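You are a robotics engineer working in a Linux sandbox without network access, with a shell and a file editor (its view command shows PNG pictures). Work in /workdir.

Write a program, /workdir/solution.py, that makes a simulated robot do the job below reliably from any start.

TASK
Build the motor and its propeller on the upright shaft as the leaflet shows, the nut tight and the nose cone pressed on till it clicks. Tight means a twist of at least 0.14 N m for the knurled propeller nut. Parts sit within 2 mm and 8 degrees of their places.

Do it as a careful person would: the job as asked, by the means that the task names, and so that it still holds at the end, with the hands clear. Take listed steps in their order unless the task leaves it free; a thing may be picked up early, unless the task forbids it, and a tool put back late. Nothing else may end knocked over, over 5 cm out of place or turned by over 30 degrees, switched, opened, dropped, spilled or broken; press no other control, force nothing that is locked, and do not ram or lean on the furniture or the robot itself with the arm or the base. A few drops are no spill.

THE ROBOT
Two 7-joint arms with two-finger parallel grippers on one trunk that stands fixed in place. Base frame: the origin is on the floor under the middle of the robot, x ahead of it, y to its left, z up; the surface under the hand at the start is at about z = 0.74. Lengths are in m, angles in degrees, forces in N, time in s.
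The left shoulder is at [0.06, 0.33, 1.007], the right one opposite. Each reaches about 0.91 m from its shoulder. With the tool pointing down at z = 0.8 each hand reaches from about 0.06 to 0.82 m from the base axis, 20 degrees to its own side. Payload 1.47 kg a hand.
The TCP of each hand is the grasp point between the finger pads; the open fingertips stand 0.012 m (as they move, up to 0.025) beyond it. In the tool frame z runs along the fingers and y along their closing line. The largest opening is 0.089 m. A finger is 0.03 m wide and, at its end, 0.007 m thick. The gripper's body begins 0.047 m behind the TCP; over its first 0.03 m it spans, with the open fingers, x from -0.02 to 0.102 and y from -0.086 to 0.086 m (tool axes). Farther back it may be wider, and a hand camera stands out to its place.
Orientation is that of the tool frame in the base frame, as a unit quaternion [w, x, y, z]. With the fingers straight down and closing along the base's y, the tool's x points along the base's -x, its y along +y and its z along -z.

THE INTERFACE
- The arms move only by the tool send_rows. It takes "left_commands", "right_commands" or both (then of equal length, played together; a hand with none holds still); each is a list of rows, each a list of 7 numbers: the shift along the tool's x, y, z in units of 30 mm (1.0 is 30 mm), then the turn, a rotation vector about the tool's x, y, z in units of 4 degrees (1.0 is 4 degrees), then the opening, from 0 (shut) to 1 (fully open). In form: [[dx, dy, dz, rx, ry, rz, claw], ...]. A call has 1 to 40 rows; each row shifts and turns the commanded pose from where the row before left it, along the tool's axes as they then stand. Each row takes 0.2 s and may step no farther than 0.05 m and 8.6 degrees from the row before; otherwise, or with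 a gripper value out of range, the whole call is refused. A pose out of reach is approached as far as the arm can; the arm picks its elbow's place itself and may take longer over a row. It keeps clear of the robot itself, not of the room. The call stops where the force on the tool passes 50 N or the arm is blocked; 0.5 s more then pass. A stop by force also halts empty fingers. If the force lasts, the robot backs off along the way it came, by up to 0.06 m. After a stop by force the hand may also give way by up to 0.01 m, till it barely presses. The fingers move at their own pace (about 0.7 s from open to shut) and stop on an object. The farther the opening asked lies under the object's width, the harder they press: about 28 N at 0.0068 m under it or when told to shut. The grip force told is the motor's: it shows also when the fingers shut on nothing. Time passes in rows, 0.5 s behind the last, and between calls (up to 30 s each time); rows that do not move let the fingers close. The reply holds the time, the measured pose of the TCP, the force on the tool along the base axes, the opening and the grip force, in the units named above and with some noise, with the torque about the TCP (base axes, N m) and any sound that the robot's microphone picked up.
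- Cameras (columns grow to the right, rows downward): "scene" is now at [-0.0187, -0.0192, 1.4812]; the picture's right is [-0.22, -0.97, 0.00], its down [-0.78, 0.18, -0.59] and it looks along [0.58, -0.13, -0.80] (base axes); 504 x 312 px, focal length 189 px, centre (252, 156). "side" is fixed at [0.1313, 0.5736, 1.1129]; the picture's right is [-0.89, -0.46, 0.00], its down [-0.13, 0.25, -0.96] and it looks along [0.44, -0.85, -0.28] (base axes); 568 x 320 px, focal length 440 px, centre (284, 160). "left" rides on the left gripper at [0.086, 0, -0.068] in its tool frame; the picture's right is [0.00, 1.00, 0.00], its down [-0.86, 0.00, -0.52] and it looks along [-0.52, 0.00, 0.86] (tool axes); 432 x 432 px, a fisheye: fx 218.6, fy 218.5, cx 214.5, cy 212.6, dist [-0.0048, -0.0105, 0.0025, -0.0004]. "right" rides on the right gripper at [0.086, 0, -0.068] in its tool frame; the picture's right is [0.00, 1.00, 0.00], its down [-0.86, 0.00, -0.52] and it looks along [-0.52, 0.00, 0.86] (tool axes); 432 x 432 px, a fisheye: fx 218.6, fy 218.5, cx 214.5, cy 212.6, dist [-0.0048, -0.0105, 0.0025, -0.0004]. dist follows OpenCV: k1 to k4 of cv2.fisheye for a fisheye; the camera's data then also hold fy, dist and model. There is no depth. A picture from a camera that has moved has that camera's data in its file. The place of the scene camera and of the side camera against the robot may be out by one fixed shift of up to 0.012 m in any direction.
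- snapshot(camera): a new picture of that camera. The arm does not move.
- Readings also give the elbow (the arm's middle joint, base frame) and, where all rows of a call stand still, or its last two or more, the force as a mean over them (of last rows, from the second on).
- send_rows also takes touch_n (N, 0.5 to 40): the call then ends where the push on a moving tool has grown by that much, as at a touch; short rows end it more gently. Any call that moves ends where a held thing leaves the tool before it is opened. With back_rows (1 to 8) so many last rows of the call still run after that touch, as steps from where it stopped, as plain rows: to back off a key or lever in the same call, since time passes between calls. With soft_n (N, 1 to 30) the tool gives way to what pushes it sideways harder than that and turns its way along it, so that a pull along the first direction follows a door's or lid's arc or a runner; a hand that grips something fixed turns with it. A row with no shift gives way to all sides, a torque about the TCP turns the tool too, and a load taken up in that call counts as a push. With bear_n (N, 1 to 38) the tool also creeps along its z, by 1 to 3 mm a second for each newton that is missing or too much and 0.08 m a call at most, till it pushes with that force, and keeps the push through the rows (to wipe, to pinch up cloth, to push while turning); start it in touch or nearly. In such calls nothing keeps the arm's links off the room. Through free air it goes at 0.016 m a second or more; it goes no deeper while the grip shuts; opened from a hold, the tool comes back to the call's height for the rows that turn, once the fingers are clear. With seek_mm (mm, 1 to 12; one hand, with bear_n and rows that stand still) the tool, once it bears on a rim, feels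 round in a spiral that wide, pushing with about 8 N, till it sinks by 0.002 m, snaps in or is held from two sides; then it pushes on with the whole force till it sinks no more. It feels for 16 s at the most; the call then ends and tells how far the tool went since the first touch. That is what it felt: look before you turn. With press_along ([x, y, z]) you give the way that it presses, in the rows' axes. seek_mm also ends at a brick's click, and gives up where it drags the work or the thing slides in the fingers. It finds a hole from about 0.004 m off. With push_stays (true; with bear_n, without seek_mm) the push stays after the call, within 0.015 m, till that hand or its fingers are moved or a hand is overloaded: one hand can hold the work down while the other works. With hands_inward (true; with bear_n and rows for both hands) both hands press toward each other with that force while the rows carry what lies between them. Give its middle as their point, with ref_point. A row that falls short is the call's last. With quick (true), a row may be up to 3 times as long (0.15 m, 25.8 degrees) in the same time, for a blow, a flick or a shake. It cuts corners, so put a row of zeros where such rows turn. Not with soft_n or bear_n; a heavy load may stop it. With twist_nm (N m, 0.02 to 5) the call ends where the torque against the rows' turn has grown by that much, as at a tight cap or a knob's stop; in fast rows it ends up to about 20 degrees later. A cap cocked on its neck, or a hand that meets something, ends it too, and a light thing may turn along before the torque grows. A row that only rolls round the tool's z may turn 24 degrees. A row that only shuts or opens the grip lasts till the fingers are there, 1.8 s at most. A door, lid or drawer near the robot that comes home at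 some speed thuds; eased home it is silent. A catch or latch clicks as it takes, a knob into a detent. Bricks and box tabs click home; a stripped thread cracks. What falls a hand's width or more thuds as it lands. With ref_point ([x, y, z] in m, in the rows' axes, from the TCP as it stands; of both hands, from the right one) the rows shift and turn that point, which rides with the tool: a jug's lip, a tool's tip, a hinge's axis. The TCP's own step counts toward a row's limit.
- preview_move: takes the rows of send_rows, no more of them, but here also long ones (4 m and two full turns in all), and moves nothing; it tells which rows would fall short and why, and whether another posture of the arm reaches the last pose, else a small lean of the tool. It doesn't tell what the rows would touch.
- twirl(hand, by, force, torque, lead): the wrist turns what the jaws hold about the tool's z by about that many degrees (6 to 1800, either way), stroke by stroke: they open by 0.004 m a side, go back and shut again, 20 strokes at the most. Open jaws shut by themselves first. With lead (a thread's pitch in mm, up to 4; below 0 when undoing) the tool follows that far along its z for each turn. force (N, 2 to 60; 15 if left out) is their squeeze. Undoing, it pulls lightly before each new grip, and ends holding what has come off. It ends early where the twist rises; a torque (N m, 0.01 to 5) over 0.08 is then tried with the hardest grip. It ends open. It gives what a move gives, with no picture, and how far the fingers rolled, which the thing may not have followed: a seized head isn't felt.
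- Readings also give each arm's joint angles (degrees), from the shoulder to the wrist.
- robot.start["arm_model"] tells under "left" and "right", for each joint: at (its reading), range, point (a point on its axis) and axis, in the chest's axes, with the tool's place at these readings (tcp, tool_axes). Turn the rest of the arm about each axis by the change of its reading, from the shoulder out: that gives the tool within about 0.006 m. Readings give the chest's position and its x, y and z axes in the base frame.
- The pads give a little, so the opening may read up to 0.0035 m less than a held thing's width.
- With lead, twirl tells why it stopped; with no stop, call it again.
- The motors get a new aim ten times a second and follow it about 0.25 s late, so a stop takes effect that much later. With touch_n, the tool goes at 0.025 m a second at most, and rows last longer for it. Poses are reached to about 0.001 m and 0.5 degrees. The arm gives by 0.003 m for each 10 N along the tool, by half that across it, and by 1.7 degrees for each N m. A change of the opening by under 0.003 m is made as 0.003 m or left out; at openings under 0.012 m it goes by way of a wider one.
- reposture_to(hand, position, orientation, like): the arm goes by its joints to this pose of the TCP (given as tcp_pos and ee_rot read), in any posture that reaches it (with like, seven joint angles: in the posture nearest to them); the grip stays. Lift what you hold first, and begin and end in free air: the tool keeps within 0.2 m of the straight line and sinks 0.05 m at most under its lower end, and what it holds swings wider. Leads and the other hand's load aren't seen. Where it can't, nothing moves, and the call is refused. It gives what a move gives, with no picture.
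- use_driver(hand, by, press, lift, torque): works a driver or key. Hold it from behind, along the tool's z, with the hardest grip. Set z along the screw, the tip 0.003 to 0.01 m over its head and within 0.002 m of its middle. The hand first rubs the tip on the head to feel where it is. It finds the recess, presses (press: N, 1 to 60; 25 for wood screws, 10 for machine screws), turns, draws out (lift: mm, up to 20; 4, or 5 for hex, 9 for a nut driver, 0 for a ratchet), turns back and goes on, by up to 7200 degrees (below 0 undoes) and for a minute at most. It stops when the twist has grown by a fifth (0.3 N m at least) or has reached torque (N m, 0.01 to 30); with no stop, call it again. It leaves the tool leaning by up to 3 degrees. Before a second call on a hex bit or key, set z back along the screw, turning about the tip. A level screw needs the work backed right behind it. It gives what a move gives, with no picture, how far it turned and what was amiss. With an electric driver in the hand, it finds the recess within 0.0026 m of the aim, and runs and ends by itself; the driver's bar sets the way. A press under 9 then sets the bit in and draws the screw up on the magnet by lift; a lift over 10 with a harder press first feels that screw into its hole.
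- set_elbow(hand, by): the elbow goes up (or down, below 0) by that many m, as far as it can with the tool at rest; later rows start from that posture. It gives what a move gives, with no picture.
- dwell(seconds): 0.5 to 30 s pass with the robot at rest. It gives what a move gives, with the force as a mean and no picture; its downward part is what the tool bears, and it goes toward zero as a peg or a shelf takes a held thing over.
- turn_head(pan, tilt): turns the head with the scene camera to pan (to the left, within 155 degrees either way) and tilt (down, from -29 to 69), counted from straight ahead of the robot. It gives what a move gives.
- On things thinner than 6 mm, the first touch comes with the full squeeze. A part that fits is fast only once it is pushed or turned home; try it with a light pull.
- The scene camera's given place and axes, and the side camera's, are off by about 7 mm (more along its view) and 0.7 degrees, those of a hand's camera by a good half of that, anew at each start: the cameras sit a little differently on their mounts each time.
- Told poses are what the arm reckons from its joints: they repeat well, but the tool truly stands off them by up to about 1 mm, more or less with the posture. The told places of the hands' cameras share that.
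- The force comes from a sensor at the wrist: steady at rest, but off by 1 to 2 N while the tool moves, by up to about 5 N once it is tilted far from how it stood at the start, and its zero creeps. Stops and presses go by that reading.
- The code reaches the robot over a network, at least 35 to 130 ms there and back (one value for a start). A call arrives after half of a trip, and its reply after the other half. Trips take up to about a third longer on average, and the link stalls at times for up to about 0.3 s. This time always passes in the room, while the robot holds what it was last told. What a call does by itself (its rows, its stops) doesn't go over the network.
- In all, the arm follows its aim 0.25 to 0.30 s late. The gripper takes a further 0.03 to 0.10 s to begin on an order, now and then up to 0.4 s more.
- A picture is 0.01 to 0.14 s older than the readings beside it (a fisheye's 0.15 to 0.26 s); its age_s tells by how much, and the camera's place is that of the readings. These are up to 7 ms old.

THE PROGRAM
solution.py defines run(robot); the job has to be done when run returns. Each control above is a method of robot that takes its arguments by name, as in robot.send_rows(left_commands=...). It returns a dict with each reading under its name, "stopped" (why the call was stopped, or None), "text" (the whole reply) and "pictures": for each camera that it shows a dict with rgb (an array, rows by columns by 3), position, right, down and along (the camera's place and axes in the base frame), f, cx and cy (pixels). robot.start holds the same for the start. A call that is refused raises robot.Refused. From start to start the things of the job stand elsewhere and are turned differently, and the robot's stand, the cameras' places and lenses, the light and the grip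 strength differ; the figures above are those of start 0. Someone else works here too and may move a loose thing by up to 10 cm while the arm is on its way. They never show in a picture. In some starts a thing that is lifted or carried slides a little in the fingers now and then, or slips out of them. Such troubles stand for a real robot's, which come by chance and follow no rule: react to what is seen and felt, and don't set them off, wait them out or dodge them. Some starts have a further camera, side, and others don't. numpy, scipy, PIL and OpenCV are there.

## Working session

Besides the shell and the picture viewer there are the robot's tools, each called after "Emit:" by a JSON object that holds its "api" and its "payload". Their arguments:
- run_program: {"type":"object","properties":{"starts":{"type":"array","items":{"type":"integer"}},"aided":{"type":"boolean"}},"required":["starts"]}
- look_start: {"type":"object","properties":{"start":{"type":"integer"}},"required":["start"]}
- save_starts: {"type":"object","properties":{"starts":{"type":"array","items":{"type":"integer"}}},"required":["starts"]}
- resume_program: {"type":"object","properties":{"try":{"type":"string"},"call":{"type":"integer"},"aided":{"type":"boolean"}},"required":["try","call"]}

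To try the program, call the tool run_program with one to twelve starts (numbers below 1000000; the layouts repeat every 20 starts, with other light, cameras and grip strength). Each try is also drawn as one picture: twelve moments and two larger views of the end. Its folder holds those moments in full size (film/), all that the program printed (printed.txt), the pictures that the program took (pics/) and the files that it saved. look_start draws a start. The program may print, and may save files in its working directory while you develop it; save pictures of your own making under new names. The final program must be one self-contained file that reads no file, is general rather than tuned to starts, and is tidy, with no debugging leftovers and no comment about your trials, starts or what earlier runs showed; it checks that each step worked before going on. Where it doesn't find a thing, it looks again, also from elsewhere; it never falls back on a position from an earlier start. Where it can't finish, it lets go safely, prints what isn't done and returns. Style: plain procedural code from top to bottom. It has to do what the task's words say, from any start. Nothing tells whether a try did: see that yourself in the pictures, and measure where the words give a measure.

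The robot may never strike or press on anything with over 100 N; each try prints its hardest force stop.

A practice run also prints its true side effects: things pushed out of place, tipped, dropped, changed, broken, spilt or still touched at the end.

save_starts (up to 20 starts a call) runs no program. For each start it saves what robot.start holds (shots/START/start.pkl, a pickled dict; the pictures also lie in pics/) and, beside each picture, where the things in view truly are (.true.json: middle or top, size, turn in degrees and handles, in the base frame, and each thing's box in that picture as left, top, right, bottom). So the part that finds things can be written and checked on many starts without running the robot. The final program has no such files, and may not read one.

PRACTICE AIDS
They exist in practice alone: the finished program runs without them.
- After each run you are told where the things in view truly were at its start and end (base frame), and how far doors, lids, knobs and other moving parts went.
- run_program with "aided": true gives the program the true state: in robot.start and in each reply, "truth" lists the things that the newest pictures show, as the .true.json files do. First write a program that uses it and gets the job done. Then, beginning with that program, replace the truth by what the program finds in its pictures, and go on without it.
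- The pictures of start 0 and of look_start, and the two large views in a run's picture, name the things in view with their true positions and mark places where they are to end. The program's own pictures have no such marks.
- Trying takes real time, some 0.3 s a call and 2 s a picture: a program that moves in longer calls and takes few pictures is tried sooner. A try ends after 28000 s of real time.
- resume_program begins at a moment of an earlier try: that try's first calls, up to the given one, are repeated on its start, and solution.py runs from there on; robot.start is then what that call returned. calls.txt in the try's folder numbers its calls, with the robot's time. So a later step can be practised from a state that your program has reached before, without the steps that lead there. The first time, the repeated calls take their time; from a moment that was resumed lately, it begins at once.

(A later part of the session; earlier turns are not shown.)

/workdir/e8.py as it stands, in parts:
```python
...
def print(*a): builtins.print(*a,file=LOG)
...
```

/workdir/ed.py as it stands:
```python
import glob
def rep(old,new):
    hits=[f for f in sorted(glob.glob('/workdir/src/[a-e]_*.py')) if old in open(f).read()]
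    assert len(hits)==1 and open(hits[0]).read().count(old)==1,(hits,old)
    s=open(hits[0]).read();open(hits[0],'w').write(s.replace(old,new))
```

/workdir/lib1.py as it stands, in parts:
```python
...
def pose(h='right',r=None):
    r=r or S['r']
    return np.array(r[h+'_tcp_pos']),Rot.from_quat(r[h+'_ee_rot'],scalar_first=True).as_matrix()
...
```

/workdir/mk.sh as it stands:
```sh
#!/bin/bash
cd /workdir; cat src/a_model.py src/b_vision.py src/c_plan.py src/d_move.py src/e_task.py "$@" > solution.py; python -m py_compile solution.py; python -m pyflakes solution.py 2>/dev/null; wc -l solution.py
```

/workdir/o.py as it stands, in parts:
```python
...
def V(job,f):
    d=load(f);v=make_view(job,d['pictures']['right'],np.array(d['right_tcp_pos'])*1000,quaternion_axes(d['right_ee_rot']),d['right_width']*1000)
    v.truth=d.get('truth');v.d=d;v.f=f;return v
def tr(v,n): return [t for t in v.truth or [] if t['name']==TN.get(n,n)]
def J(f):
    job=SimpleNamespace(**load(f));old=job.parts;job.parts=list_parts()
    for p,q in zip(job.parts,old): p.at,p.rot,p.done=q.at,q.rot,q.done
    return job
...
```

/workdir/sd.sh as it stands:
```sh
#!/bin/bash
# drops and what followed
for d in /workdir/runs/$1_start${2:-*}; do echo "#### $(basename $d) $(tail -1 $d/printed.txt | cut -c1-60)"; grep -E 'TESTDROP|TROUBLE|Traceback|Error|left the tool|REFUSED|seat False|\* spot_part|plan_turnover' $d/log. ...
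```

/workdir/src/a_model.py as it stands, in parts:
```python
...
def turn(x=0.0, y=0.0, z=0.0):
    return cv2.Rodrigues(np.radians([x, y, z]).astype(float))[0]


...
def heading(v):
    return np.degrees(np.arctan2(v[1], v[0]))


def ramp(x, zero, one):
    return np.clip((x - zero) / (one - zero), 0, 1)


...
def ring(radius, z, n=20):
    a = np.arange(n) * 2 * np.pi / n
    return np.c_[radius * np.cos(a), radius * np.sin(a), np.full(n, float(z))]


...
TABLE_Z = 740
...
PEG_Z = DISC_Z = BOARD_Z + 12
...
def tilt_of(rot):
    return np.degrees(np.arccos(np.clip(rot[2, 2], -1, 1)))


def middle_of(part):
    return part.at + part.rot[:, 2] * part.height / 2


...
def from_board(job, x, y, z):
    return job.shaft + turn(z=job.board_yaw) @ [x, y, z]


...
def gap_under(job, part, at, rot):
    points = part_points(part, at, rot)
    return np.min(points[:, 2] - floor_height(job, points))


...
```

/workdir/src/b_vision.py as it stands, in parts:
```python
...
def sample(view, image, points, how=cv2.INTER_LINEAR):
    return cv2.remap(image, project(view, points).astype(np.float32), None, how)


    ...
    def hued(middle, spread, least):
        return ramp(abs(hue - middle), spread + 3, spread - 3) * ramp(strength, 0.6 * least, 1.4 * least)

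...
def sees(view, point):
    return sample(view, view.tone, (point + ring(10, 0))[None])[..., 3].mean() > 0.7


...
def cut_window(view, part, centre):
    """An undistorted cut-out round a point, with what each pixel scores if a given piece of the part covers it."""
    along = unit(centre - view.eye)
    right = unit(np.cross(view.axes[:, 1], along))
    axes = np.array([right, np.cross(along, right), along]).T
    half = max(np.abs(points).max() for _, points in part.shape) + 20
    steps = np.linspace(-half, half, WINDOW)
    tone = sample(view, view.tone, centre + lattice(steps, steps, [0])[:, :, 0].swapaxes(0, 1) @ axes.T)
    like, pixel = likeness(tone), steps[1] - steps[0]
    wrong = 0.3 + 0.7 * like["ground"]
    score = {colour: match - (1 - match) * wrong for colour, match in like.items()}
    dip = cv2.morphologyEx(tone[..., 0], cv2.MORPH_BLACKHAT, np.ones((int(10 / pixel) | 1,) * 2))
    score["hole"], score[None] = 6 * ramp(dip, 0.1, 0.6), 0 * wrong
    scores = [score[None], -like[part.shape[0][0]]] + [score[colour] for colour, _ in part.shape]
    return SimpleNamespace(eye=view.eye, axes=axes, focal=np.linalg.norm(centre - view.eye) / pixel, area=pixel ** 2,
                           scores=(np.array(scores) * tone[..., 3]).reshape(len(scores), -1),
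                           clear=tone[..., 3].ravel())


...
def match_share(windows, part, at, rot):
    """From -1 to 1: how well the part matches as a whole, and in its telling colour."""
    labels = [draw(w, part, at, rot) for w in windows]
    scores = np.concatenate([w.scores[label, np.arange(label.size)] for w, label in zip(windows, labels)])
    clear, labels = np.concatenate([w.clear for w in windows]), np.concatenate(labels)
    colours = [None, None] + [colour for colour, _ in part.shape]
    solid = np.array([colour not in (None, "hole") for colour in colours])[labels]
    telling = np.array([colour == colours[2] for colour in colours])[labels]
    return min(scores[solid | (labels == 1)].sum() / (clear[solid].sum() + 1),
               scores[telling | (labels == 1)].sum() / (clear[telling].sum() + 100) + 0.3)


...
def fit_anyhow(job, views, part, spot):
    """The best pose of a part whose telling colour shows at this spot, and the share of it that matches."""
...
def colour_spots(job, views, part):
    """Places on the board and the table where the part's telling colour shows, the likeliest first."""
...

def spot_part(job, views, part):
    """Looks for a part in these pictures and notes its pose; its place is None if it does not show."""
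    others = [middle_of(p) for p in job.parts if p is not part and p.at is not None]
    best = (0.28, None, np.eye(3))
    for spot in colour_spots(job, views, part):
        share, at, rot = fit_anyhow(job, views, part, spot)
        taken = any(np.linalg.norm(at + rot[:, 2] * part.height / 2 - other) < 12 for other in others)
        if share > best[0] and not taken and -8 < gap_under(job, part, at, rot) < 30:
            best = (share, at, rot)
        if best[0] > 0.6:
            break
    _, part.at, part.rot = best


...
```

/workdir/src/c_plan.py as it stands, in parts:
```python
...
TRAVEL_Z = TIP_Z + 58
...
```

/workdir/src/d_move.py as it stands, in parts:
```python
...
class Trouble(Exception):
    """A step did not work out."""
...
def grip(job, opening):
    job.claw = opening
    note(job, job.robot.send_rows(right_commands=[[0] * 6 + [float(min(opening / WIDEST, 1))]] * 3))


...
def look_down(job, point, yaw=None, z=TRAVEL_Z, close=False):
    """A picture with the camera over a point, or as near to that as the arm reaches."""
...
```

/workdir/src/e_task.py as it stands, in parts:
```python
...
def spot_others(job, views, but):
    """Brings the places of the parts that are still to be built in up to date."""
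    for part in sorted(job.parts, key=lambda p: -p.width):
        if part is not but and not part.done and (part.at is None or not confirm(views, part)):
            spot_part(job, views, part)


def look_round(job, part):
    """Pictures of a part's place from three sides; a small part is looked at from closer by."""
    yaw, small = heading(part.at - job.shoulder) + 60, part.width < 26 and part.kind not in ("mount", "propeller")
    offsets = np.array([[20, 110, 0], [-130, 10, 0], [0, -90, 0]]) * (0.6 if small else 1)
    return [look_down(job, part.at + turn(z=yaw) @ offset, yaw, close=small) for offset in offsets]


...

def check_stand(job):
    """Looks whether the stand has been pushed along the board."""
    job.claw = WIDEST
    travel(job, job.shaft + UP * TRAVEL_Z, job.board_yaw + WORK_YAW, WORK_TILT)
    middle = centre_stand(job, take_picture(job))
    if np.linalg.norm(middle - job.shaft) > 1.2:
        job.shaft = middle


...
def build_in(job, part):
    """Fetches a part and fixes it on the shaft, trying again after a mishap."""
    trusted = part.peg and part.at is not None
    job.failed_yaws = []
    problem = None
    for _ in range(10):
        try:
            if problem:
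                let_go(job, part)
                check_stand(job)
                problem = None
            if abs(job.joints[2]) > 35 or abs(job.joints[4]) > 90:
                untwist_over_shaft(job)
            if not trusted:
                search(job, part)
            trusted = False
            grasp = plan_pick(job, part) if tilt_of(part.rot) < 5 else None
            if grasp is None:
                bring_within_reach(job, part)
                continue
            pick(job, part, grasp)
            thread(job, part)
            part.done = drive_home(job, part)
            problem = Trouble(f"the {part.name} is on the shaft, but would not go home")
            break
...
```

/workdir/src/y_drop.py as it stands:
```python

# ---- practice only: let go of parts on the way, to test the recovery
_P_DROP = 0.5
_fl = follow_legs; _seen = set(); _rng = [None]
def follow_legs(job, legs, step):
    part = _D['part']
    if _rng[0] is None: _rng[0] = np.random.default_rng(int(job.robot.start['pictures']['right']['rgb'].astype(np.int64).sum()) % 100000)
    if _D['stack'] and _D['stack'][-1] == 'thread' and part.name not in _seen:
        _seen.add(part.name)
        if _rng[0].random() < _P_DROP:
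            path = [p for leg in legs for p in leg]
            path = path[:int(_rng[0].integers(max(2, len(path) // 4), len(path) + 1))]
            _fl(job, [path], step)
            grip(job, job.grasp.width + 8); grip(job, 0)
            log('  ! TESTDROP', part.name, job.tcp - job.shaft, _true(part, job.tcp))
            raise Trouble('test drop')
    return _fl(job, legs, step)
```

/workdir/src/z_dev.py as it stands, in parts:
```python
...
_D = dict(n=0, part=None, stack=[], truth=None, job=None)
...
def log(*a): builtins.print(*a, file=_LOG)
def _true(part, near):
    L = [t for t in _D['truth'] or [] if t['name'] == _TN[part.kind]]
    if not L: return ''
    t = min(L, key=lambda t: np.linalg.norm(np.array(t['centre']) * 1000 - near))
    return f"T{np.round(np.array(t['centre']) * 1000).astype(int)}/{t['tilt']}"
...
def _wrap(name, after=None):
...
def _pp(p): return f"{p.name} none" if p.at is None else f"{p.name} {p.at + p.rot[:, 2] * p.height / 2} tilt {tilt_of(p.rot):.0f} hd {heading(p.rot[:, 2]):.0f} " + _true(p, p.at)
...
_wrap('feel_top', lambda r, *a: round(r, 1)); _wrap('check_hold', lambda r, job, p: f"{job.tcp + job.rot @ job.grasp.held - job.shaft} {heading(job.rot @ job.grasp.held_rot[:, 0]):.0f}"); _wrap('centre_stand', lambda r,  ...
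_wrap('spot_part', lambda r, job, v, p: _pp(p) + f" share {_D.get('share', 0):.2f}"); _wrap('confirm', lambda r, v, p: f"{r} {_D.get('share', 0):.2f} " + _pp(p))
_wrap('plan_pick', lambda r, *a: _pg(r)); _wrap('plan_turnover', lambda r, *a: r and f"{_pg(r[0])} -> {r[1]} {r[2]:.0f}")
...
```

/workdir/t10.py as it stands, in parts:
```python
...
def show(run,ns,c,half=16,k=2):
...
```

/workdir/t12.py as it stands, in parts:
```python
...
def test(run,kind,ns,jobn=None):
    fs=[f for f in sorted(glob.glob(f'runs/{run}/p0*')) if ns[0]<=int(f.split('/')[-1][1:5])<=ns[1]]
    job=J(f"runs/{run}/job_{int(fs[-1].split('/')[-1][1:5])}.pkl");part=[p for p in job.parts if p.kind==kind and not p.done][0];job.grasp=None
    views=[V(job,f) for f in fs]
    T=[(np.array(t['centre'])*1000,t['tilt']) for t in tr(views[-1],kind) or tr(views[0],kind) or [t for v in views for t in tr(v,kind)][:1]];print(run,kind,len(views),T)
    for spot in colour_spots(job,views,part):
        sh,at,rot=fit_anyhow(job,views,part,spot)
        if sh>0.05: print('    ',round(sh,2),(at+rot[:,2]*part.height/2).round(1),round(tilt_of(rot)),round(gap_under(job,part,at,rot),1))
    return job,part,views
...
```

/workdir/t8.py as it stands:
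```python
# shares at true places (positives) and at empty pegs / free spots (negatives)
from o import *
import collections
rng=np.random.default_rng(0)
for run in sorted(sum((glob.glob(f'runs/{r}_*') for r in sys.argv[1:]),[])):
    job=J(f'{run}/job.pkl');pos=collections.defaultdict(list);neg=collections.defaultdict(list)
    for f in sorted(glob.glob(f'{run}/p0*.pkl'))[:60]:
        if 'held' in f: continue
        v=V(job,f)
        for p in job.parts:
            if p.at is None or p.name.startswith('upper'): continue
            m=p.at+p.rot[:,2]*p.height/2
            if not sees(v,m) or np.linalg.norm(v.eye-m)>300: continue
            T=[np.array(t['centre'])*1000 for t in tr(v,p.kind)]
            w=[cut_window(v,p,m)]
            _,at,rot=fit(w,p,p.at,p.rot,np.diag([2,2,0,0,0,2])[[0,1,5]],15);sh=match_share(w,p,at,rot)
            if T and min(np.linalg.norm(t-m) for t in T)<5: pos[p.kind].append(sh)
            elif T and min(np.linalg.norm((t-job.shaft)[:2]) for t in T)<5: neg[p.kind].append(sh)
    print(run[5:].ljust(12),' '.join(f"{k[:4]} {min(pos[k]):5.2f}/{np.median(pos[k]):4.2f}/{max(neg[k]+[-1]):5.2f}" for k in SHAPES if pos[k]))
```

```bash
cd /workdir && python - <<'E'
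from ed import rep
rep('''("red or iron", ring(22, 0))],''','''("iron", ring(22, 0))],''')
rep('''    red, iron = hued(33, 11, 0.35), np.maximum(dark, 0.7 * neutral)
    return {"red": red, "orange": hued(47, 11, 0.4), "copper": hued(53, 14, 0.22), "wood": hued(62, 10, 0.1),
            "brass": hued(77, 19, 0.3), "green": hued(104, 14, 0.6), "blue": hued(-124, 15, 0.6), "white": white,
            "seal": seal, "steel": np.maximum(white, seal), "iron": iron, "red or iron": np.maximum(red, iron),
''','''    return {"red": hued(33, 11, 0.35), "orange": hued(47, 11, 0.4), "copper": hued(53, 14, 0.22),
            "wood": hued(62, 10, 0.1), "brass": hued(77, 19, 0.3), "green": hued(104, 14, 0.6),
            "blue": hued(-124, 15, 0.6), "white": white, "seal": seal, "steel": np.maximum(white, seal),
            "iron": np.maximum(dark, 0.7 * neutral),
''')
rep('''    return np.maximum(labels, cv2.dilate(''','''    if part.kind == "bell":  # its red top also shows through its mouth
        top = cv2.fillConvexPoly(np.zeros_like(labels), outlines[0], 1, shift=4)
        labels[(labels == 4) & (top > 0)] = 2
    return np.maximum(labels, cv2.dilate(''')
E
sed -i 's/if sh>0.05:/if sh>0.05 or min(np.linalg.norm(spot-t[0]) for t in T)<15:/' t12.py; python t12.py | uniq -w 22
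```

```text
016_start70 bell 3 [(array([469., -46., 764.]), 0)]
     0.89 [468.9 -45.9 764. ] 0 0.0
     0.89 [468.7 -45.9 764. ] 0 0.0
     0.89 [468.9 -46.1 764. ] 0 0.0
     0.89 [468.9 -46.3 764. ] 0 0.0
016_start70 bell 6 [(array([ 525., -114.,  764.]), 180)]
     0.66 [ 526.5 -114.9  762.6] 180 -1.4
     0.14 [ 494.4 -571.5  800.5] 90 35.8
016_start70 bell 3 [(array([ 525., -114.,  764.]), 180)]
     0.68 [ 526.3 -114.4  763. ] 180 -1.0
016_start74 bell 3 [(array([515., 127., 764.]), 0)]
     0.84 [515.  128.2 764. ] 0 0.0
     0.84 [514.9 128.  764. ] 0 0.0
016_start74 bell 3 [(array([537., -58., 764.]), 180)]
     0.67 [537.6 -58.  762.9] 180 -1.1
016_start63 spacer 6 [(array([579., -19., 751.]), 0)]
     -0.33 [579. -19. 755.] 90 0.1
016_start63 spacer 6 [(array([579., -19., 751.]), 0)]
     -0.07 [579.1 -18.1 752.9] 90 -2.0
     0.15 [ 615.9 -400.1  773.1] 22 20.0
     0.23 [ 456.2 -213.2  764.1] 77 8.8
     0.25 [ 617.5 -400.9  755.8] 58 0.7
016_start60 spacer 6 [(array([566., 107., 755.]), 90)]
     -0.47 [564.3 107.  756.9] 71 1.6
016_start60 spacer 6 [(array([531., -14., 755.]), 90)]
     0.13 [529.3 -14.4 755.6] 90 0.6
```

```bash
cd /workdir && python - <<'E'
from ed import rep
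rep('''    return SimpleNamespace(eye=view.eye, axes=axes, focal=np.linalg.norm(centre - view.eye) / pixel, area=pixel ** 2,
                           scores=(np.array(scores) * tone[..., 3]).reshape(len(scores), -1),
                           clear=tone[..., 3].ravel())
''','''    distance = np.linalg.norm(centre - view.eye)
    return SimpleNamespace(eye=view.eye, axes=axes, focal=distance / pixel, area=pixel ** 2, clear=tone[..., 3].ravel(),
                           scores=(np.array(scores) * tone[..., 3]).reshape(len(scores), -1),
                           sharp=ramp(part.width * view.lens["f"] / distance, 7, 18))
''')
rep('''    scores = np.concatenate([w.scores[label, np.arange(label.size)] for w, label in zip(windows, labels)])
''','''    scores = np.concatenate([w.scores[label, np.arange(label.size)] * np.where(label == 1, w.sharp, 1)
                             for w, label in zip(windows, labels)])
''')
rep('''def spot_part(job, views, part):
    """Looks for a part in these pictures and notes its pose; its place is None if it does not show."""
    others = [middle_of(p) for p in job.parts if p is not part and p.at is not None]
    best = (0.28, None, np.eye(3))
    for spot in colour_spots(job, views, part):
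        share, at, rot = fit_anyhow(job, views, part, spot)
        taken = any(np.linalg.norm(at + rot[:, 2] * part.height / 2 - other) < 12 for other in others)
        if share > best[0] and not taken and -8 < gap_under(job, part, at, rot) < 30:
            best = (share, at, rot)
        if best[0] > 0.6:
            break
    _, part.at, part.rot = best
''','''def likely_poses(job, views, part, least_share):
    """Poses in which the part may be showing in these pictures, as (at, rot), the best match first."""
    others = [middle_of(p) for p in job.parts if p is not part and p.at is not None]
    found = []
    for spot in colour_spots(job, views, part):
        share, at, rot = fit_anyhow(job, views, part, spot)
        taken = any(np.linalg.norm(at + rot[:, 2] * part.height / 2 - other) < 14 for other in others)
        if share > least_share and not taken and -8 < gap_under(job, part, at, rot) < 30:
            found.append((share, at, rot))
            if share > 0.6 and least_share > 0:
                break
    return [pose[1:] for pose in sorted(found, key=lambda pose: -pose[0])]


def spot_part(job, views, part):
    """Looks for a part in these pictures and notes its pose; its place is None if it does not show."""
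    part.at, part.rot = (likely_poses(job, views, part, 0.3) or [(None, np.eye(3))])[0]
''')
s=open('src/e_task.py').read()
a=s.index('def look_round');b=s.index('def check_stand')
s=s[:a]+'''def look_round(job, part, point):
    """Looks at a place from three sides, for a small part from close by, and tells whether the part is about."""
    small = part.width < 26 and part.kind not in ("mount", "propeller")
    offsets = np.array([[20, 110, 0], [-130, 10, 0], [0, -90, 0]]) * (0.6 if small else 1)
    for _ in range(2):
        yaw = heading(point - job.shoulder) + 60
        spot_part(job, [look_down(job, point + turn(z=yaw) @ offset, yaw, close=small) for offset in offsets], part)
        if part.at is None or np.linalg.norm(part.at - point) < 50:
            break
        point = part.at
    return part.at is not None


def search(job, part):
    """Finds a part: where it was last seen, else anywhere on the board or the table round it."""
    if part.at is not None and look_round(job, part, part.at):
        return
    for places, z in ((((-130, 210), (60, 170), (-150, -20), (90, -60), (-130, -270), (80, -320)), TRAVEL_Z),
                      (((0, -420), (-220, -350), (-220, -100), (0, 20), (-200, 180), (0, 260)), TRAVEL_Z + 80)):
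        views = [look_down(job, from_board(job, x, y, 0), z=z) for x, y in places]
        spot_others(job, views, part)
        if any(look_round(job, part, at) for at, _ in likely_poses(job, views, part, -0.1)[:3]):
            return
    raise Trouble(f"the {part.name} was not found")


'''+s[b:]
open('src/e_task.py','w').write(s)
rep('''    trusted = part.peg and part.at is not None
''','''    on_peg = part.peg and part.at is not None and np.linalg.norm(part.at - from_board(job, *part.peg, PEG_Z)) < 4
''')
rep('''            if not trusted:
                search(job, part)
            trusted = False
''','''            if not on_peg:
                search(job, part)
            on_peg = False
''')
E
./mk.sh src/z_dev.py src/y_drop.py; python t12.py | grep -A9 spacer | uniq -w 22; python t8.py 014 | cut -c1-250
```

```text
1451 solution.py
016_start63 spacer 6 [(array([579., -19., 751.]), 0)]
     -0.26 [579. -19. 755.] 90 0.1
     0.52 [ 615.6 -395.6  757.6] 14 5.1
016_start63 spacer 6 [(array([579., -19., 751.]), 0)]
     0.19 [579.1 -18.1 752.9] 90 -2.0
     1.0 [ 615.9 -400.1  773.1] 22 20.0
     0.35 [ 456.2 -213.2  764.1] 77 8.8
     0.83 [ 617.5 -400.9  755.8] 58 0.7
     0.33 [613.8 230.6 748.2] 57 2.1
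016_start60 spacer 6 [(array([566., 107., 755.]), 90)]
     -0.45 [564.3 107.  756.9] 71 1.6
     0.54 [ 564.8 -395.9  757.9] 11 5.8
     0.11 [ 410.7 -221.6  752.4] 35 -1.6
     0.49 [ 564.7 -395.5  757.9] 0 6.9
016_start60 spacer 6 [(array([531., -14., 755.]), 90)]
     0.14 [529.3 -14.4 755.6] 90 0.6
     0.48 [ 564.3 -395.6  757.5] 10 5.6
     0.07 [ 410.4 -221.5  751.9] 32 -2.0
014_start13  bear  0.69/0.75/-0.34 moun  0.82/0.87/-0.92 stat  0.48/0.73/-0.68 spac -0.91/0.53/-1.00 bell  0.83/0.91/-1.00 hub  0.79/0.87/-0.83 back  0.68/0.93/-0.92 prop  0.27/0.48/-0.51 wash  0.34/0.70/-0.82 nut  0.64/0.82/-0.72 cone  0.68/0.82/-1.
014_start24  bear  0.46/0.56/-0.32 moun  0.86/0.90/-0.99 stat  0.65/0.75/-0.21 spac -0.09/0.70/-1.00 bell  0.85/0.91/-1.00 hub  0.81/0.89/-0.90 back  0.64/0.90/-0.92 prop  0.47/0.55/-0.30 wash  0.42/0.78/-0.84 nut  0.70/0.80/-0.86 cone  0.77/0.82/-1.
014_start26  bear  0.60/0.74/-0.89 moun  0.85/0.87/-0.92 stat  0.61/0.71/-0.46 spac -0.97/0.25/-1.00 bell  0.85/0.90/-0.56 hub  0.77/0.87/-0.92 back  0.51/0.90/-0.95 prop  0.46/0.50/-0.35 wash -0.30/0.68/-0.99 nut  0.60/0.80/-1.00 cone  0.71/0.78/-1.
014_start35  bear  0.67/0.70/-0.50 moun  0.77/0.89/-0.64 stat  0.59/0.73/-0.65 spac  0.28/0.69/-1.00 bell  0.85/0.91/-0.93 hub  0.79/0.88/-0.91 back  0.64/0.93/-0.94 prop  0.50/0.56/-0.36 wash -0.54/0.59/-1.00 nut  0.65/0.80/-1.00 cone -0.40/0.75/-1.
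014_start36  bear  0.61/0.67/-0.40 moun  0.88/0.89/-0.61 stat  0.53/0.69/-0.98 spac -0.28/0.61/-0.88 bell  0.83/0.92/-1.00 hub  0.78/0.89/-0.78 back  0.59/0.89/-0.96 prop  0.47/0.52/-0.54 wash -0.10/0.72/-1.00 nut  0.65/0.84/-0.90 cone  0.71/0.75/-1.
014_start38  bear  0.45/0.70/-0.31 moun  0.80/0.87/-0.93 stat  0.68/0.78/-0.58 spac -0.23/0.71/-1.00 bell  0.87/0.91/-1.00 hub  0.75/0.88/-0.84 back  0.85/0.93/-0.87 prop  0.42/0.58/-0.29 wash  0.40/0.68/-0.98 nut  0.69/0.82/-0.99 cone  0.70/0.77/-1.
```

```bash
cd /workdir && cat > t13.py <<'E'
from o import *
ims=[];rows=[]
def stat(v,c,r,z,tag):
    t=sample(v,v.tone,(c+ring(r,z,24))[None])[0];g=sample(v,v.tone,(c+ring(14,0,24))[None])[0]
    m=np.median(t,0);gg=np.median(g,0);d=m-gg
    rows.append((tag,np.linalg.norm(v.eye-c),m[0],np.degrees(np.arctan2(m[2],m[1])),np.hypot(m[1],m[2]),np.degrees(np.arctan2(d[2],d[1])),np.hypot(d[1],d[2])))
for run in sorted(glob.glob('runs/01[45]_*')):
    job=J(f'{run}/job.pkl');job.leaflet=None
    for f in sorted(glob.glob(f'{run}/p0*.pkl'))[:40]:
        if 'held' in f: continue
        v=V(job,f);c=from_board(job,75,250,PEG_Z+4)
        T=tr(v,'spacer')
        if T and abs(T[0]['centre'][2]-0.763)<0.002 and sees(v,c) and np.linalg.norm(v.eye-c)<320: stat(v,c,4.5,0,'spacer')
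        c=from_board(job,75,130,PEG_Z)
        if 'stator' in f and sees(v,c) and np.linalg.norm(v.eye-c)<320: stat(v,c,3,0,'peg')
        c=from_board(job,-190,0,TABLE_Z)
        if sees(v,c) and np.linalg.norm(v.eye-c)<320: stat(v,c,3,0,'table')
        c=from_board(job,-45,0,DISC_Z)
        if sees(v,c) and np.linalg.norm(v.eye-c)<320: stat(v,c,3,0,'disc')
for tag in ('spacer','peg','table','disc'):
    for lo,hi in ((0,200),(200,320)):
        a=np.array([r[2:] for r in rows if r[0]==tag and lo<r[1]<hi])
        if len(a): print(tag,hi,len(a),*[f"{n} {np.percentile(a[:,i],[1,10,50,90,99]).round(0 if 'hue' in n else 2)}" for i,n in enumerate(('light','hue','str'))])
E
python t13.py
```

```text
spacer 200 65 light [-0.62 -0.44  0.38  0.55  0.59] hue [73. 74. 77. 83. 88.] str [0.34 0.5  0.76 1.   1.08]
spacer 320 101 light [-0.12 -0.07  0.07  0.38  0.51] hue [67. 69. 73. 79. 82.] str [0.24 0.45 0.58 0.66 0.77]
peg 320 36 light [0.19 0.25 0.36 0.41 0.46] hue [61. 64. 65. 68. 68.] str [0.31 0.34 0.38 0.44 0.47]
table 200 1 light [-0.1 -0.1 -0.1 -0.1 -0.1] hue [81. 81. 81. 81. 81.] str [0.07 0.07 0.07 0.07 0.07]
table 320 76 light [0.04 0.06 0.12 0.3  0.41] hue [ 77.  81.  94. 111. 127.] str [0.02 0.03 0.04 0.07 0.12]
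disc 200 14 light [-0.02  0.05  0.11  0.14  0.14] hue [-125. -106.   82.  115.  140.] str [0.01 0.01 0.03 0.04 0.04]
disc 320 149 light [-0.25 -0.07  0.03  0.13  0.32] hue [-161. -120.   73.  129.  165.] str [0.   0.   0.02 0.03 0.04]
```

```bash
cd /workdir && python - <<'E'
from ed import rep
rep('"wood": hued(62, 10, 0.1), "brass": hued(77, 19, 0.3)','"wood": hued(60, 9, 0.1), "brass": hued(77, 20, 0.2)')
E
python t12.py | grep -A9 spacer | uniq -w 22; python t8.py 014 | grep -o -E 'spac[^a-z]*|nut[^a-z]*' | tr '\n' ' '
cat > src/y_drop.py <<'E'

# ---- practice only: let go of parts on the way, to test the recovery
_P_DROP = dict(bearing=0.15, mount=0.3, stator=0.3, spacer=0.7, bell=0.5, hub=0.6, backplate=0.6, propeller=0.6, washer=0.9, nut=0.9, cone=0.9)
_fl = follow_legs; _seen = set(); _rng = [None]
def follow_legs(job, legs, step):
    part = _D['part']
    if _rng[0] is None: _rng[0] = np.random.default_rng(int(job.robot.start['pictures']['right']['rgb'].astype(np.int64).sum()) % 100000)
    if _D['stack'] and _D['stack'][-1] == 'thread' and part.name not in _seen:
        _seen.add(part.name)
        u, w = _rng[0].random(2)
        if u < _P_DROP[part.kind]:
            path = [p for leg in legs for p in leg]
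            path = path[:max(2, int(len(path) * (0.25 + 0.75 * w)))]
            _fl(job, [path], step)
            grip(job, job.grasp.width + 8); grip(job, 0)
            log('  ! TESTDROP', part.name, job.tcp - job.shaft, _true(part, job.tcp))
            raise Trouble('test drop')
    return _fl(job, legs, step)
E
python - <<'E'
s=open('/workdir/src/z_dev.py').read()
s=s.replace("""_wrap('spot_part', lambda r, job, v, p: _pp(p) + f" share {_D.get('share', 0):.2f}");""","""_wrap('spot_part', lambda r, job, v, p: _pp(p)); _wrap('fit_anyhow', lambda r, job, v, p, s: f"{p.kind} {r[0]:.2f} {r[1]} {tilt_of(r[2]):.0f}");""")
open('/workdir/src/z_dev.py','w').write(s)
E
sed -i "s/grep -E 'TESTDROP/sed -n '\/^==\/,\$p' \$d\/log.txt | grep -E 'TESTDROP/; s/plan_turnover' \$d\/log.txt/plan_turnover'/" sd.sh; ./mk.sh src/z_dev.py src/y_drop.py
```

```text
016_start63 spacer 6 [(array([579., -19., 751.]), 0)]
     0.12 [579.2 -18.4 751. ] 0 0.0
     0.61 [ 615.2 -395.5  758. ] 9 6.1
016_start63 spacer 6 [(array([579., -19., 751.]), 0)]
     0.31 [579.3 -18.  751. ] 0 0.0
     0.85 [ 616.7 -401.   754.6] 41 0.2
     0.08 [393.6 235.7 744.8] 73 -1.5
     0.46 [ 456.3 -212.8  763.5] 76 8.3
     0.37 [615.2 230.8 747.7] 58 1.6
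     0.42 [597.5 231.2 746.2] 63 -0.0
     0.42 [613.4 230.2 749.1] 61 2.9
016_start60 spacer 6 [(array([566., 107., 755.]), 90)]
     -0.1 [566.3 105.6 754.9] 76 -0.3
     0.64 [ 564.8 -396.3  757.5] 15 5.1
016_start60 spacer 6 [(array([531., -14., 755.]), 90)]
     0.49 [530.3 -14.5 755.8] 90 0.9
     0.55 [ 563.7 -396.1  757. ] 0 6.0
spac  0.03/0.81/-1.00  nut  0.75/0.86/-0.72  spac  0.76/0.90/-1.00  nut  0.79/0.86/-0.73  spac -0.10/0.85/-1.00  nut  0.73/0.85/-1.00  spac  0.74/0.85/-0.60  nut  0.75/0.84/-1.00  spac  0.78/0.86/-0.87  nut  0.77/0.87/-0.88  spac  0.69/0.84/-1.00  nut  0.79/0.87/-0.84  1452 solution.py
```

Emit:
{"api": "run_program", "payload": {"starts": [60,63,68,70,72,74], "aided": true}}

```text
start 60: the program ran to its end; ended at 1038 s after 726 calls; force stops 0; side effects: none; picture: runs/017_start60/film.png
truly, at the start (base frame, m): ball bearing middle [0.565, -0.02, 0.764], turned -90.0 degrees; cross mount middle [0.48, 0.015, 0.763], turned -90.0 degrees; copper stator middle [0.593, 0.16, 0.759], turned 153.0 degrees; ball bearing middle [0.565, 0.04, 0.764], turned -90.0 degrees; motor bell middle [0.38, 0.037, 0.764], turned 89.0 degrees; blue drive hub middle [0.565, -0.28, 0.766], turned -90.0 degrees; spinner backplate middle [0.485, -0.305, 0.763], turned -90.0 degrees; black propeller middle [0.405, -0.33, 0.767], turned -90.0 degrees; white washer middle [0.565, -0.34, 0.762], turned -90.0 degrees; knurled propeller nut middle [0.565, -0.4, 0.768], turned -90.0 degrees; green nose cone middle [0.648, -0.35, 0.751], turned -51.0 degrees; motor stand middle [0.49, -0.15, 0.81], turned -90.0 degrees; yellow cloth middle [0.492, 0.31, 0.758], its own corners [[0.415, 0.42, 0.745], [0.406, 0.241, 0.745],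 [0.57, 0.227, 0.76], [0.565, 0.396, 0.745]], 38% lying open; motor kit board middle [0.48, -0.15, 0.752], turned -90.0 degrees; green wash tray middle [0.588, 0.35, 0.748], turned -90.0 degrees; blue cloth middle [0.684, 0.316, 0.762], its own corners [[0.584, 0.346, 0.745], [0.62, 0.23, 0.745], [0.774, 0.241, 0.781], [0.709, 0.407, 0.745]], 32% lying open
truly, at the end (base frame, m): ball bearing middle [0.49, -0.15, 0.778], turned -92.0 degrees; cross mount middle [0.49, -0.15, 0.791], turned -90.0 degrees; copper stator middle [0.49, -0.15, 0.791], turned 135.0 degrees; ball bearing middle [0.49, -0.15, 0.804], turned -115.0 degrees; motor bell middle [0.49, -0.15, 0.801], turned -76.0 degrees; blue drive hub middle [0.49, -0.15, 0.821], turned 103.0 degrees; spinner backplate middle [0.49, -0.15, 0.828], turned -60.0 degrees; black propeller middle [0.49, -0.15, 0.836], turned -90.0 degrees; white washer middle [0.523, -0.228, 0.75], turned -88.0 degrees; knurled propeller nut middle [0.565, -0.4, 0.768], turned -90.0 degrees; green nose cone middle [0.648, -0.35, 0.751], turned -51.0 degrees; motor kit board middle [0.48, -0.15, 0.752], turned -90.0 degrees; motor stand middle [0.49, -0.15, 0.81], turned -90.0 degrees; pad carton middle [0.44, 0.441, 0.767], turned -90.0 degrees; oil bottle middle [0.513, 0.441, 0.777], turned -90.0 degrees; yellow cloth middle [0.492, 0.31, 0.758], its own corners [[0.415, 0.42, 0.745], [0.406, 0.241, 0.745], [0.57, 0.227, 0.76], [0.565, 0.396, 0.745]], 38% lying open
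Stopped: the washer is no longer where it was. Not done: washer, nut, nose cone.

start 63: the program ran to its end; ended at 1023 s after 566 calls; force stops 0; side effects: none; picture: runs/017_start63/film.png
truly, at the start (base frame, m): ball bearing middle [0.615, -0.02, 0.764], turned -90.0 degrees; cross mount middle [0.468, -0.027, 0.763], turned 107.0 degrees; copper stator middle [0.422, 0.165, 0.759], turned -50.0 degrees; ball bearing middle [0.615, 0.04, 0.764], turned -90.0 degrees; brass spacer middle [0.615, 0.1, 0.763], turned -90.0 degrees; motor bell middle [0.427, 0.079, 0.764], turned 140.0 degrees; blue drive hub middle [0.615, -0.28, 0.766], turned -90.0 degrees; spinner backplate middle [0.535, -0.305, 0.763], turned -90.0 degrees; black propeller middle [0.455, -0.33, 0.767], turned -90.0 degrees; white washer middle [0.615, -0.34, 0.762], turned -90.0 degrees; knurled propeller nut middle [0.615, -0.4, 0.768], turned -90.0 degrees; green nose cone middle [0.644, -0.18, 0.766], turned -19.0 degrees; yellow cloth middle [0.542, 0.31, 0.758], its own corners [[0.465, 0.42, 0.745], [0.456, 0.241, 0.745], [0.62, 0.227, 0.76], [0.615, 0.396, 0.745]], 38% lying open; motor stand middle [0.54, -0.15, 0.81], turned -90.0 degrees; motor kit board middle [0.53, -0.15, 0.752], turned -90.0 degrees; green wash tray middle [0.638, 0.35, 0.748], turned -90.0 degrees
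truly, at the end (base frame, m): ball bearing middle [0.54, -0.149, 0.778], turned -92.0 degrees; cross mount middle [0.54, -0.149, 0.791], turned -89.0 degrees; copper stator middle [0.54, -0.149, 0.791], turned -74.0 degrees; ball bearing middle [0.54, -0.149, 0.804], turned -95.0 degrees; brass spacer middle [0.54, -0.15, 0.809], turned -112.0 degrees; motor bell middle [0.541, -0.15, 0.801], turned 126.0 degrees; blue drive hub middle [0.54, -0.149, 0.82], turned -101.0 degrees; spinner backplate middle [0.54, -0.15, 0.827], turned -100.0 degrees; black propeller middle [0.54, -0.15, 0.835], turned -100.0 degrees; white washer middle [0.54, -0.15, 0.843], turned -85.0 degrees; knurled propeller nut middle [0.54, -0.15, 0.853], turned 61.0 degrees; green nose cone middle [0.54, -0.15, 0.878], turned 64.0 degrees; motor stand middle [0.54, -0.15, 0.81], turned -90.0 degrees; motor kit board middle [0.53, -0.15, 0.752], turned -90.0 degrees; motor leaflet middle [0.822, -0.097, 0.873], turned -101.0 degrees; pad carton middle [0.49, 0.441, 0.767], turned -90.0 degrees

start 68: the program ran to its end; ended at 556 s after 380 calls; force stops 0; side effects: none; picture: runs/017_start68/film.png
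truly, at the start (base frame, m): ball bearing middle [0.615, -0.07, 0.764], turned -90.0 degrees; cross mount middle [0.559, -0.087, 0.763], turned 91.0 degrees; copper stator middle [0.495, 0.087, 0.759], turned 16.0 degrees; ball bearing middle [0.615, -0.01, 0.764], turned -90.0 degrees; brass spacer middle [0.615, 0.05, 0.763], turned -90.0 degrees; motor bell middle [0.405, -0.076, 0.764], turned 74.0 degrees; blue drive hub middle [0.615, -0.33, 0.766], turned -90.0 degrees; spinner backplate middle [0.535, -0.355, 0.763], turned -90.0 degrees; black propeller middle [0.455, -0.38, 0.767], turned -90.0 degrees; white washer middle [0.615, -0.39, 0.762], turned -90.0 degrees; knurled propeller nut middle [0.615, -0.45, 0.768], turned -90.0 degrees; green nose cone middle [0.651, -0.252, 0.766], turned 172.0 degrees; motor stand middle [0.54, -0.2, 0.81], turned -90.0 degrees; motor kit board middle [0.53, -0.2, 0.752], turned -90.0 degrees; yellow cloth middle [0.542, 0.26, 0.758], its own corners [[0.465, 0.37, 0.745], [0.456, 0.191, 0.745], [0.62, 0.177, 0.76], [0.615, 0.346, 0.745]], 38% lying open
truly, at the end (base frame, m): ball bearing middle [0.54, -0.2, 0.778], turned -74.0 degrees; cross mount middle [0.54, -0.2, 0.791], turned 90.0 degrees; copper stator middle [0.541, -0.2, 0.791], turned 7.0 degrees; ball bearing middle [0.54, -0.2, 0.804], turned -86.0 degrees; brass spacer middle [0.54, -0.199, 0.809], turned -55.0 degrees; motor bell middle [0.54, -0.199, 0.801], turned 75.0 degrees; blue drive hub middle [0.54, -0.2, 0.821], turned -64.0 degrees; spinner backplate middle [0.54, -0.2, 0.828], turned -62.0 degrees; black propeller middle [0.49, -0.208, 0.769], turned -77.0 degrees; white washer middle [0.615, -0.39, 0.762], turned -90.0 degrees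; knurled propeller nut middle [0.615, -0.45, 0.768], turned -90.0 degrees; green nose cone middle [0.651, -0.252, 0.766], turned 172.0 degrees; motor stand middle [0.54, -0.2, 0.81], turned -90.0 degrees; motor kit board middle [0.53, -0.2, 0.752], turned -90.0 degrees; motor leaflet middle [0.835, -0.195, 0.873], turned -105.0 degrees; pad carton middle [0.49, 0.391, 0.767], turned -90.0 degrees
Stopped: the hand can't get at the propeller. Not done: propeller, washer, nut, nose cone.

start 70: the program ran to its end; ended at 1369 s after 902 calls; force stops 0; side effects: none; picture: runs/017_start70/film.png
truly, at the start (base frame, m): ball bearing middle [0.665, -0.07, 0.764], turned -90.0 degrees; cross mount middle [0.527, 0.053, 0.763], turned -104.0 degrees; copper stator middle [0.459, -0.159, 0.759], turned -162.0 degrees; ball bearing middle [0.665, -0.01, 0.764], turned -90.0 degrees; brass spacer middle [0.665, 0.05, 0.763], turned -90.0 degrees; motor bell middle [0.469, -0.046, 0.764], turned 167.0 degrees; blue drive hub middle [0.665, -0.33, 0.766], turned -90.0 degrees; spinner backplate middle [0.585, -0.355, 0.763], turned -90.0 degrees; black propeller middle [0.505, -0.38, 0.767], turned -90.0 degrees; white washer middle [0.665, -0.39, 0.762], turned -90.0 degrees; knurled propeller nut middle [0.665, -0.45, 0.768], turned -90.0 degrees; green nose cone middle [0.71, -0.426, 0.766], turned 138.0 degrees; yellow cloth middle [0.592, 0.26, 0.758], its own corners [[0.515, 0.37, 0.745], [0.506, 0.191, 0.745], [0.67, 0.177, 0.76], [0.665, 0.346, 0.745]], 38% lying open; motor stand middle [0.59, -0.2, 0.81], turned -90.0 degrees; motor kit board middle [0.58, -0.2, 0.752], turned -90.0 degrees; pad carton middle [0.54, 0.391, 0.767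], turned -90.0 degrees
truly, at the end (base frame, m): ball bearing middle [0.59, -0.199, 0.778], turned -115.0 degrees; cross mount middle [0.59, -0.199, 0.791], turned -91.0 degrees; copper stator middle [0.59, -0.199, 0.791], turned -156.0 degrees; ball bearing middle [0.59, -0.199, 0.804], turned -95.0 degrees; brass spacer middle [0.59, -0.2, 0.809], turned -46.0 degrees; motor bell middle [0.59, -0.2, 0.801], turned 173.0 degrees; blue drive hub middle [0.591, -0.2, 0.821], turned -79.0 degrees; spinner backplate middle [0.59, -0.2, 0.828], turned -56.0 degrees; black propeller middle [0.59, -0.2, 0.836], turned -91.0 degrees; white washer middle [0.577, -0.235, 0.772], turned -9.0 degrees; knurled propeller nut middle [0.665, -0.45, 0.768], turned -90.0 degrees; green nose cone middle [0.71, -0.426, 0.766], turned 138.0 degrees; motor stand middle [0.59, -0.2, 0.81], turned -90.0 degrees; motor kit board middle [0.58, -0.2, 0.752], turned -90.0 degrees; yellow cloth middle [0.592, 0.26, 0.758], its own corners [[0.515, 0.37, 0.745], [0.506, 0.191, 0.745], [0.67, 0.177, 0.76], [0.665, 0.346, 0.745]], 38% lying open; pad carton middle [0.54, 0.391, 0.767], turned -90.0 degrees
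Stopped: the washer was not gripped properly. Not done: washer, nut, nose cone.

start 72: the program ran to its end; ended at 1551 s after 940 calls; force stops 0; side effects: none; picture: runs/017_start72/film.png
truly, at the start (base frame, m): ball bearing middle [0.515, -0.07, 0.764], turned -90.0 degrees; cross mount middle [0.324, 0.103, 0.763], turned 111.0 degrees; copper stator middle [0.367, -0.062, 0.759], turned 64.0 degrees; ball bearing middle [0.515, -0.01, 0.764], turned -90.0 degrees; brass spacer middle [0.515, 0.05, 0.763], turned -90.0 degrees; motor bell middle [0.451, 0.0, 0.764], turned 25.0 degrees; blue drive hub middle [0.515, -0.33, 0.766], turned -90.0 degrees; spinner backplate middle [0.435, -0.355, 0.763], turned -90.0 degrees; black propeller middle [0.355, -0.38, 0.767], turned -90.0 degrees; white washer middle [0.515, -0.39, 0.762], turned -90.0 degrees; knurled propeller nut middle [0.515, -0.45, 0.768], turned -90.0 degrees; green nose cone middle [0.399, -0.437, 0.766], turned -34.0 degrees; motor stand middle [0.44, -0.2, 0.81], turned -90.0 degrees; motor kit board middle [0.43, -0.2, 0.752], turned -90.0 degrees; motor leaflet middle [0.707, -0.174, 0.873], turned -94.0 degrees; yellow cloth middle [0.442, 0.26, 0.758], its own corners [[0.366, 0.37, 0.745], [0.356, 0.191, 0.745], [0.52, 0.176, 0.76], [0.515, 0.346, 0.745]], 38% lying open
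truly, at the end (base frame, m): ball bearing middle [0.441, -0.201, 0.778], turned -93.0 degrees; cross mount middle [0.44, -0.201, 0.791], turned 90.0 degrees; copper stator middle [0.44, -0.201, 0.791], turned 172.0 degrees; ball bearing middle [0.441, -0.201, 0.804], turned -95.0 degrees; brass spacer middle [0.44, -0.201, 0.809], turned -68.0 degrees; motor bell middle [0.44, -0.201, 0.801], turned 7.0 degrees; blue drive hub middle [0.44, -0.201, 0.82], turned -113.0 degrees; spinner backplate middle [0.441, -0.201, 0.827], turned -65.0 degrees; black propeller middle [0.44, -0.201, 0.835], turned -83.0 degrees; white washer middle [0.44, -0.201, 0.843], turned 73.0 degrees; knurled propeller nut middle [0.44, -0.201, 0.853], turned 7.0 degrees; green nose cone middle [0.44, -0.201, 0.878], turned -62.0 degrees; motor stand middle [0.44, -0.201, 0.81], turned -90.0 degrees; motor kit board middle [0.43, -0.2, 0.752], turned -90.0 degrees; pad carton middle [0.39, 0.391, 0.767], turned -90.0 degrees; motor leaflet middle [0.707, -0.174, 0.873], turned -94.0 degrees

start 74: the program ran to its end; ended at 667 s after 446 calls; force stops 0; side effects: none; picture: runs/017_start74/film.png
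truly, at the start (base frame, m): ball bearing middle [0.665, -0.07, 0.764], turned -90.0 degrees; cross mount middle [0.448, -0.075, 0.763], turned -158.0 degrees; copper stator middle [0.546, -0.045, 0.759], turned 39.0 degrees; ball bearing middle [0.665, -0.01, 0.764], turned -90.0 degrees; motor bell middle [0.515, 0.127, 0.764], turned 22.0 degrees; blue drive hub middle [0.665, -0.33, 0.766], turned -90.0 degrees; spinner backplate middle [0.585, -0.355, 0.763], turned -90.0 degrees; black propeller middle [0.505, -0.38, 0.767], turned -90.0 degrees; white washer middle [0.665, -0.39, 0.762], turned -90.0 degrees; knurled propeller nut middle [0.665, -0.45, 0.768], turned -90.0 degrees; green nose cone middle [0.479, -0.21, 0.766], turned -170.0 degrees; motor stand middle [0.59, -0.2, 0.81], turned -90.0 degrees; motor kit board middle [0.58, -0.2, 0.752], turned -90.0 degrees; yellow cloth middle [0.592, 0.26, 0.758], its own corners [[0.515, 0.37, 0.745], [0.506, 0.191, 0.745], [0.67, 0.177, 0.76], [0.665, 0.346, 0.745]], 38% lying open
truly, at the end (base frame, m): ball bearing middle [0.591, -0.2, 0.778], turned -92.0 degrees; cross mount middle [0.591, -0.2, 0.791], turned -179.0 degrees; copper stator middle [0.591, -0.199, 0.791], turned 44.0 degrees; ball bearing middle [0.591, -0.2, 0.804], turned -90.0 degrees; motor bell middle [0.59, -0.2, 0.801], turned 8.0 degrees; blue drive hub middle [0.59, -0.199, 0.821], turned -77.0 degrees; spinner backplate middle [0.511, -0.233, 0.751], turned -50.0 degrees; black propeller middle [0.524, -0.385, 0.761], turned -91.0 degrees; white washer middle [0.665, -0.39, 0.762], turned -90.0 degrees; knurled propeller nut middle [0.665, -0.45, 0.768], turned -90.0 degrees; green nose cone middle [0.416, -0.188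, 0.751], turned -40.0 degrees; motor stand middle [0.59, -0.2, 0.81], turned -90.0 degrees; motor kit board middle [0.58, -0.2, 0.752], turned -90.0 degrees; motor leaflet middle [0.891, -0.247, 0.873], turned -102.0 degrees; pad carton middle [0.54, 0.391, 0.767], turned -90.0 degrees; oil bottle middle [0.613, 0.391, 0.777], turned -90.0 degrees
Stopped: the hand can't get at the backplate. Not done: backplate, propeller, washer, nut, nose cone.
```

```bash
cd /workdir; cat > sd.py <<'E'
# one line per part that had trouble
import sys,re,glob,itertools
for d in sorted(glob.glob(f'runs/{sys.argv[1]}_start{sys.argv[2] if len(sys.argv)>2 else "*"}')):
    print('##',d[5:],open(d+'/printed.txt').read().strip()[:70])
    for sec in open(d+'/log.txt').read().split('\n== ')[1:]:
        L=sec.split('\n');ev=[];ns=[l.split()[0] for l in L if l[:1].isdigit()];want=False
        for l in L:
            if 'TESTDROP' in l: ev.append('DROP');want=True
            elif 'left the tool' in l and l[0].isdigit(): ev.append('SLIP@'+l.split()[1]);want=True
            elif want and l[:1].isdigit() and ' search ' in l and ' T[' in l: ev.append(re.sub(' +',' ',re.search(r'T\[[^]]*\]/\d+',l)[0]));want=False
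            elif 'TROUBLE' in l and not any(k in l for k in('test drop','build_in','left the tool')): ev.append(l.split()[2]+':'+' '.join(l.split()[-3:]))
            elif '* plan_turnover' in l: ev.append('noplan' if 'None' in l else 'turn')
            elif 'seat False' in l or 'Error' in l or 'REFUSED' in l and 'preview' not in l: ev.append(l.strip()[:80])
            elif ' swing_propeller ' in l: ev.append('swing')
        ev=[k+(f'x{n}' if n>1 and k!='swing' else '') for k,n in ((k,len(list(g))) for k,g in itertools.groupby(ev))]
        if ev: print('  ',L[0],f'{ns[0]}-{ns[-1]}',', '.join(ev)[:260])
E
python sd.py 017
```

```text
## 017_start60 Stopped: the washer is no longer where it was. Not done: washer, nut, 
   stator 75-117 turn
   bell 172-282 DROP, T[409 -9 764]/180, turnx2
   drive hub 283-340 DROP, T[ 507 -191 768]/180
   washer 380-726 DROP, T[ 523 -228 750]/0, turn, pick:where it was, turn, pick:where it was, turn, pick:where it was, turn, pick:where it was, turn, pick:where it was, turn, pick:where it was, turn, pick:where it was, turn, pick:where it was, turn, pick:where it was
## 017_start63 
   cross mount 47-105 DROP, T[ 526 -118 777]/0
   spacer 151-209 DROP, T[578 -19 751]/0
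   drive hub 236-290 DROP, T[ 581 -222 754]/0
   backplate 292-340 DROP, T[ 537 -210 765]/0
   propeller 342-391 DROP, T[ 473 -300 755]/0
   washer 393-408 DROP
   nut 410-482 DROP, T[ 582 -190 770]/0
   nose cone 483-566 DROP, press_cone:on the shaft, T[ 681 -215 751]/107, turn
## 017_start68 Stopped: the hand can't get at the propeller. Not done: propeller, was
   stator 71-114 pick:where it was
   spacer 135-151 DROP
   bell 152-237 DROP, T[ 442 -110 764]/0, SLIP@thread, T[ 460 -126 764]/0
   propeller 277-380 DROP, seat:on the shaft, T[ 490 -208 769]/180, noplanx9
## 017_start70 Stopped: the washer was not gripped properly. Not done: washer, nut, n
   cross mount 47-70 DROP
   spacer 117-172 DROP, T[656 18 751]/0
   bell 173-258 DROP, T[ 517 -102 764]/0, SLIP@thread, T[ 524 -120 764]/0
   drive hub 260-314 DROP, T[ 637 -285 754]/0
   washer 354-902 DROP, T[ 577 -235 772]/90, turn, pick:where it was, turn, pick:where it was, turn, pick:where it wasx4, turn, pick:where it was, turn, pick:where it was, turn, pick:not gripped properly
## 017_start72 
   stator 72-129 DROP, T[ 397 -124 759]/0
   spacer 153-207 DROP, T[476 -63 751]/0
   drive hub 234-346 DROP, T[ 507 -315 759]/35, thread:onto the shaft
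   backplate 348-397 DROP, seat:on the shaft, T[ 510 -294 751]/0
   propeller 399-458 DROP, T[ 383 -315 760]/14
   washer 460-720 DROP, T[ 480 -279 750]/180, noplan, swing, turn, pick:where it was, turn, pick:where it was, turn, pick:where it was, swing
   nut 721-873 SLIP@thread, T[ 496 -394 756]/0, noplan, swing, noplan, swing
   nose cone 874-940 DROP, T[ 352 -270 766]/0
## 017_start74 Stopped: the hand can't get at the backplate. Not done: backplate, pro
   cross mount 47-103 DROP, T[474 -98 763]/0
   stator 104-157 SLIP@pick, pick:not gripped properly, T[547 -45 759]/0
   spacer 178-248 DROP, T[643 -15 751]/0
   bell 249-308 DROP, T[548 -11 764]/0
   backplate 333-446 DROP, seat:on the shaft, T[ 511 -233 760]/27, turn, pick:not gripped properly, noplanx8
```

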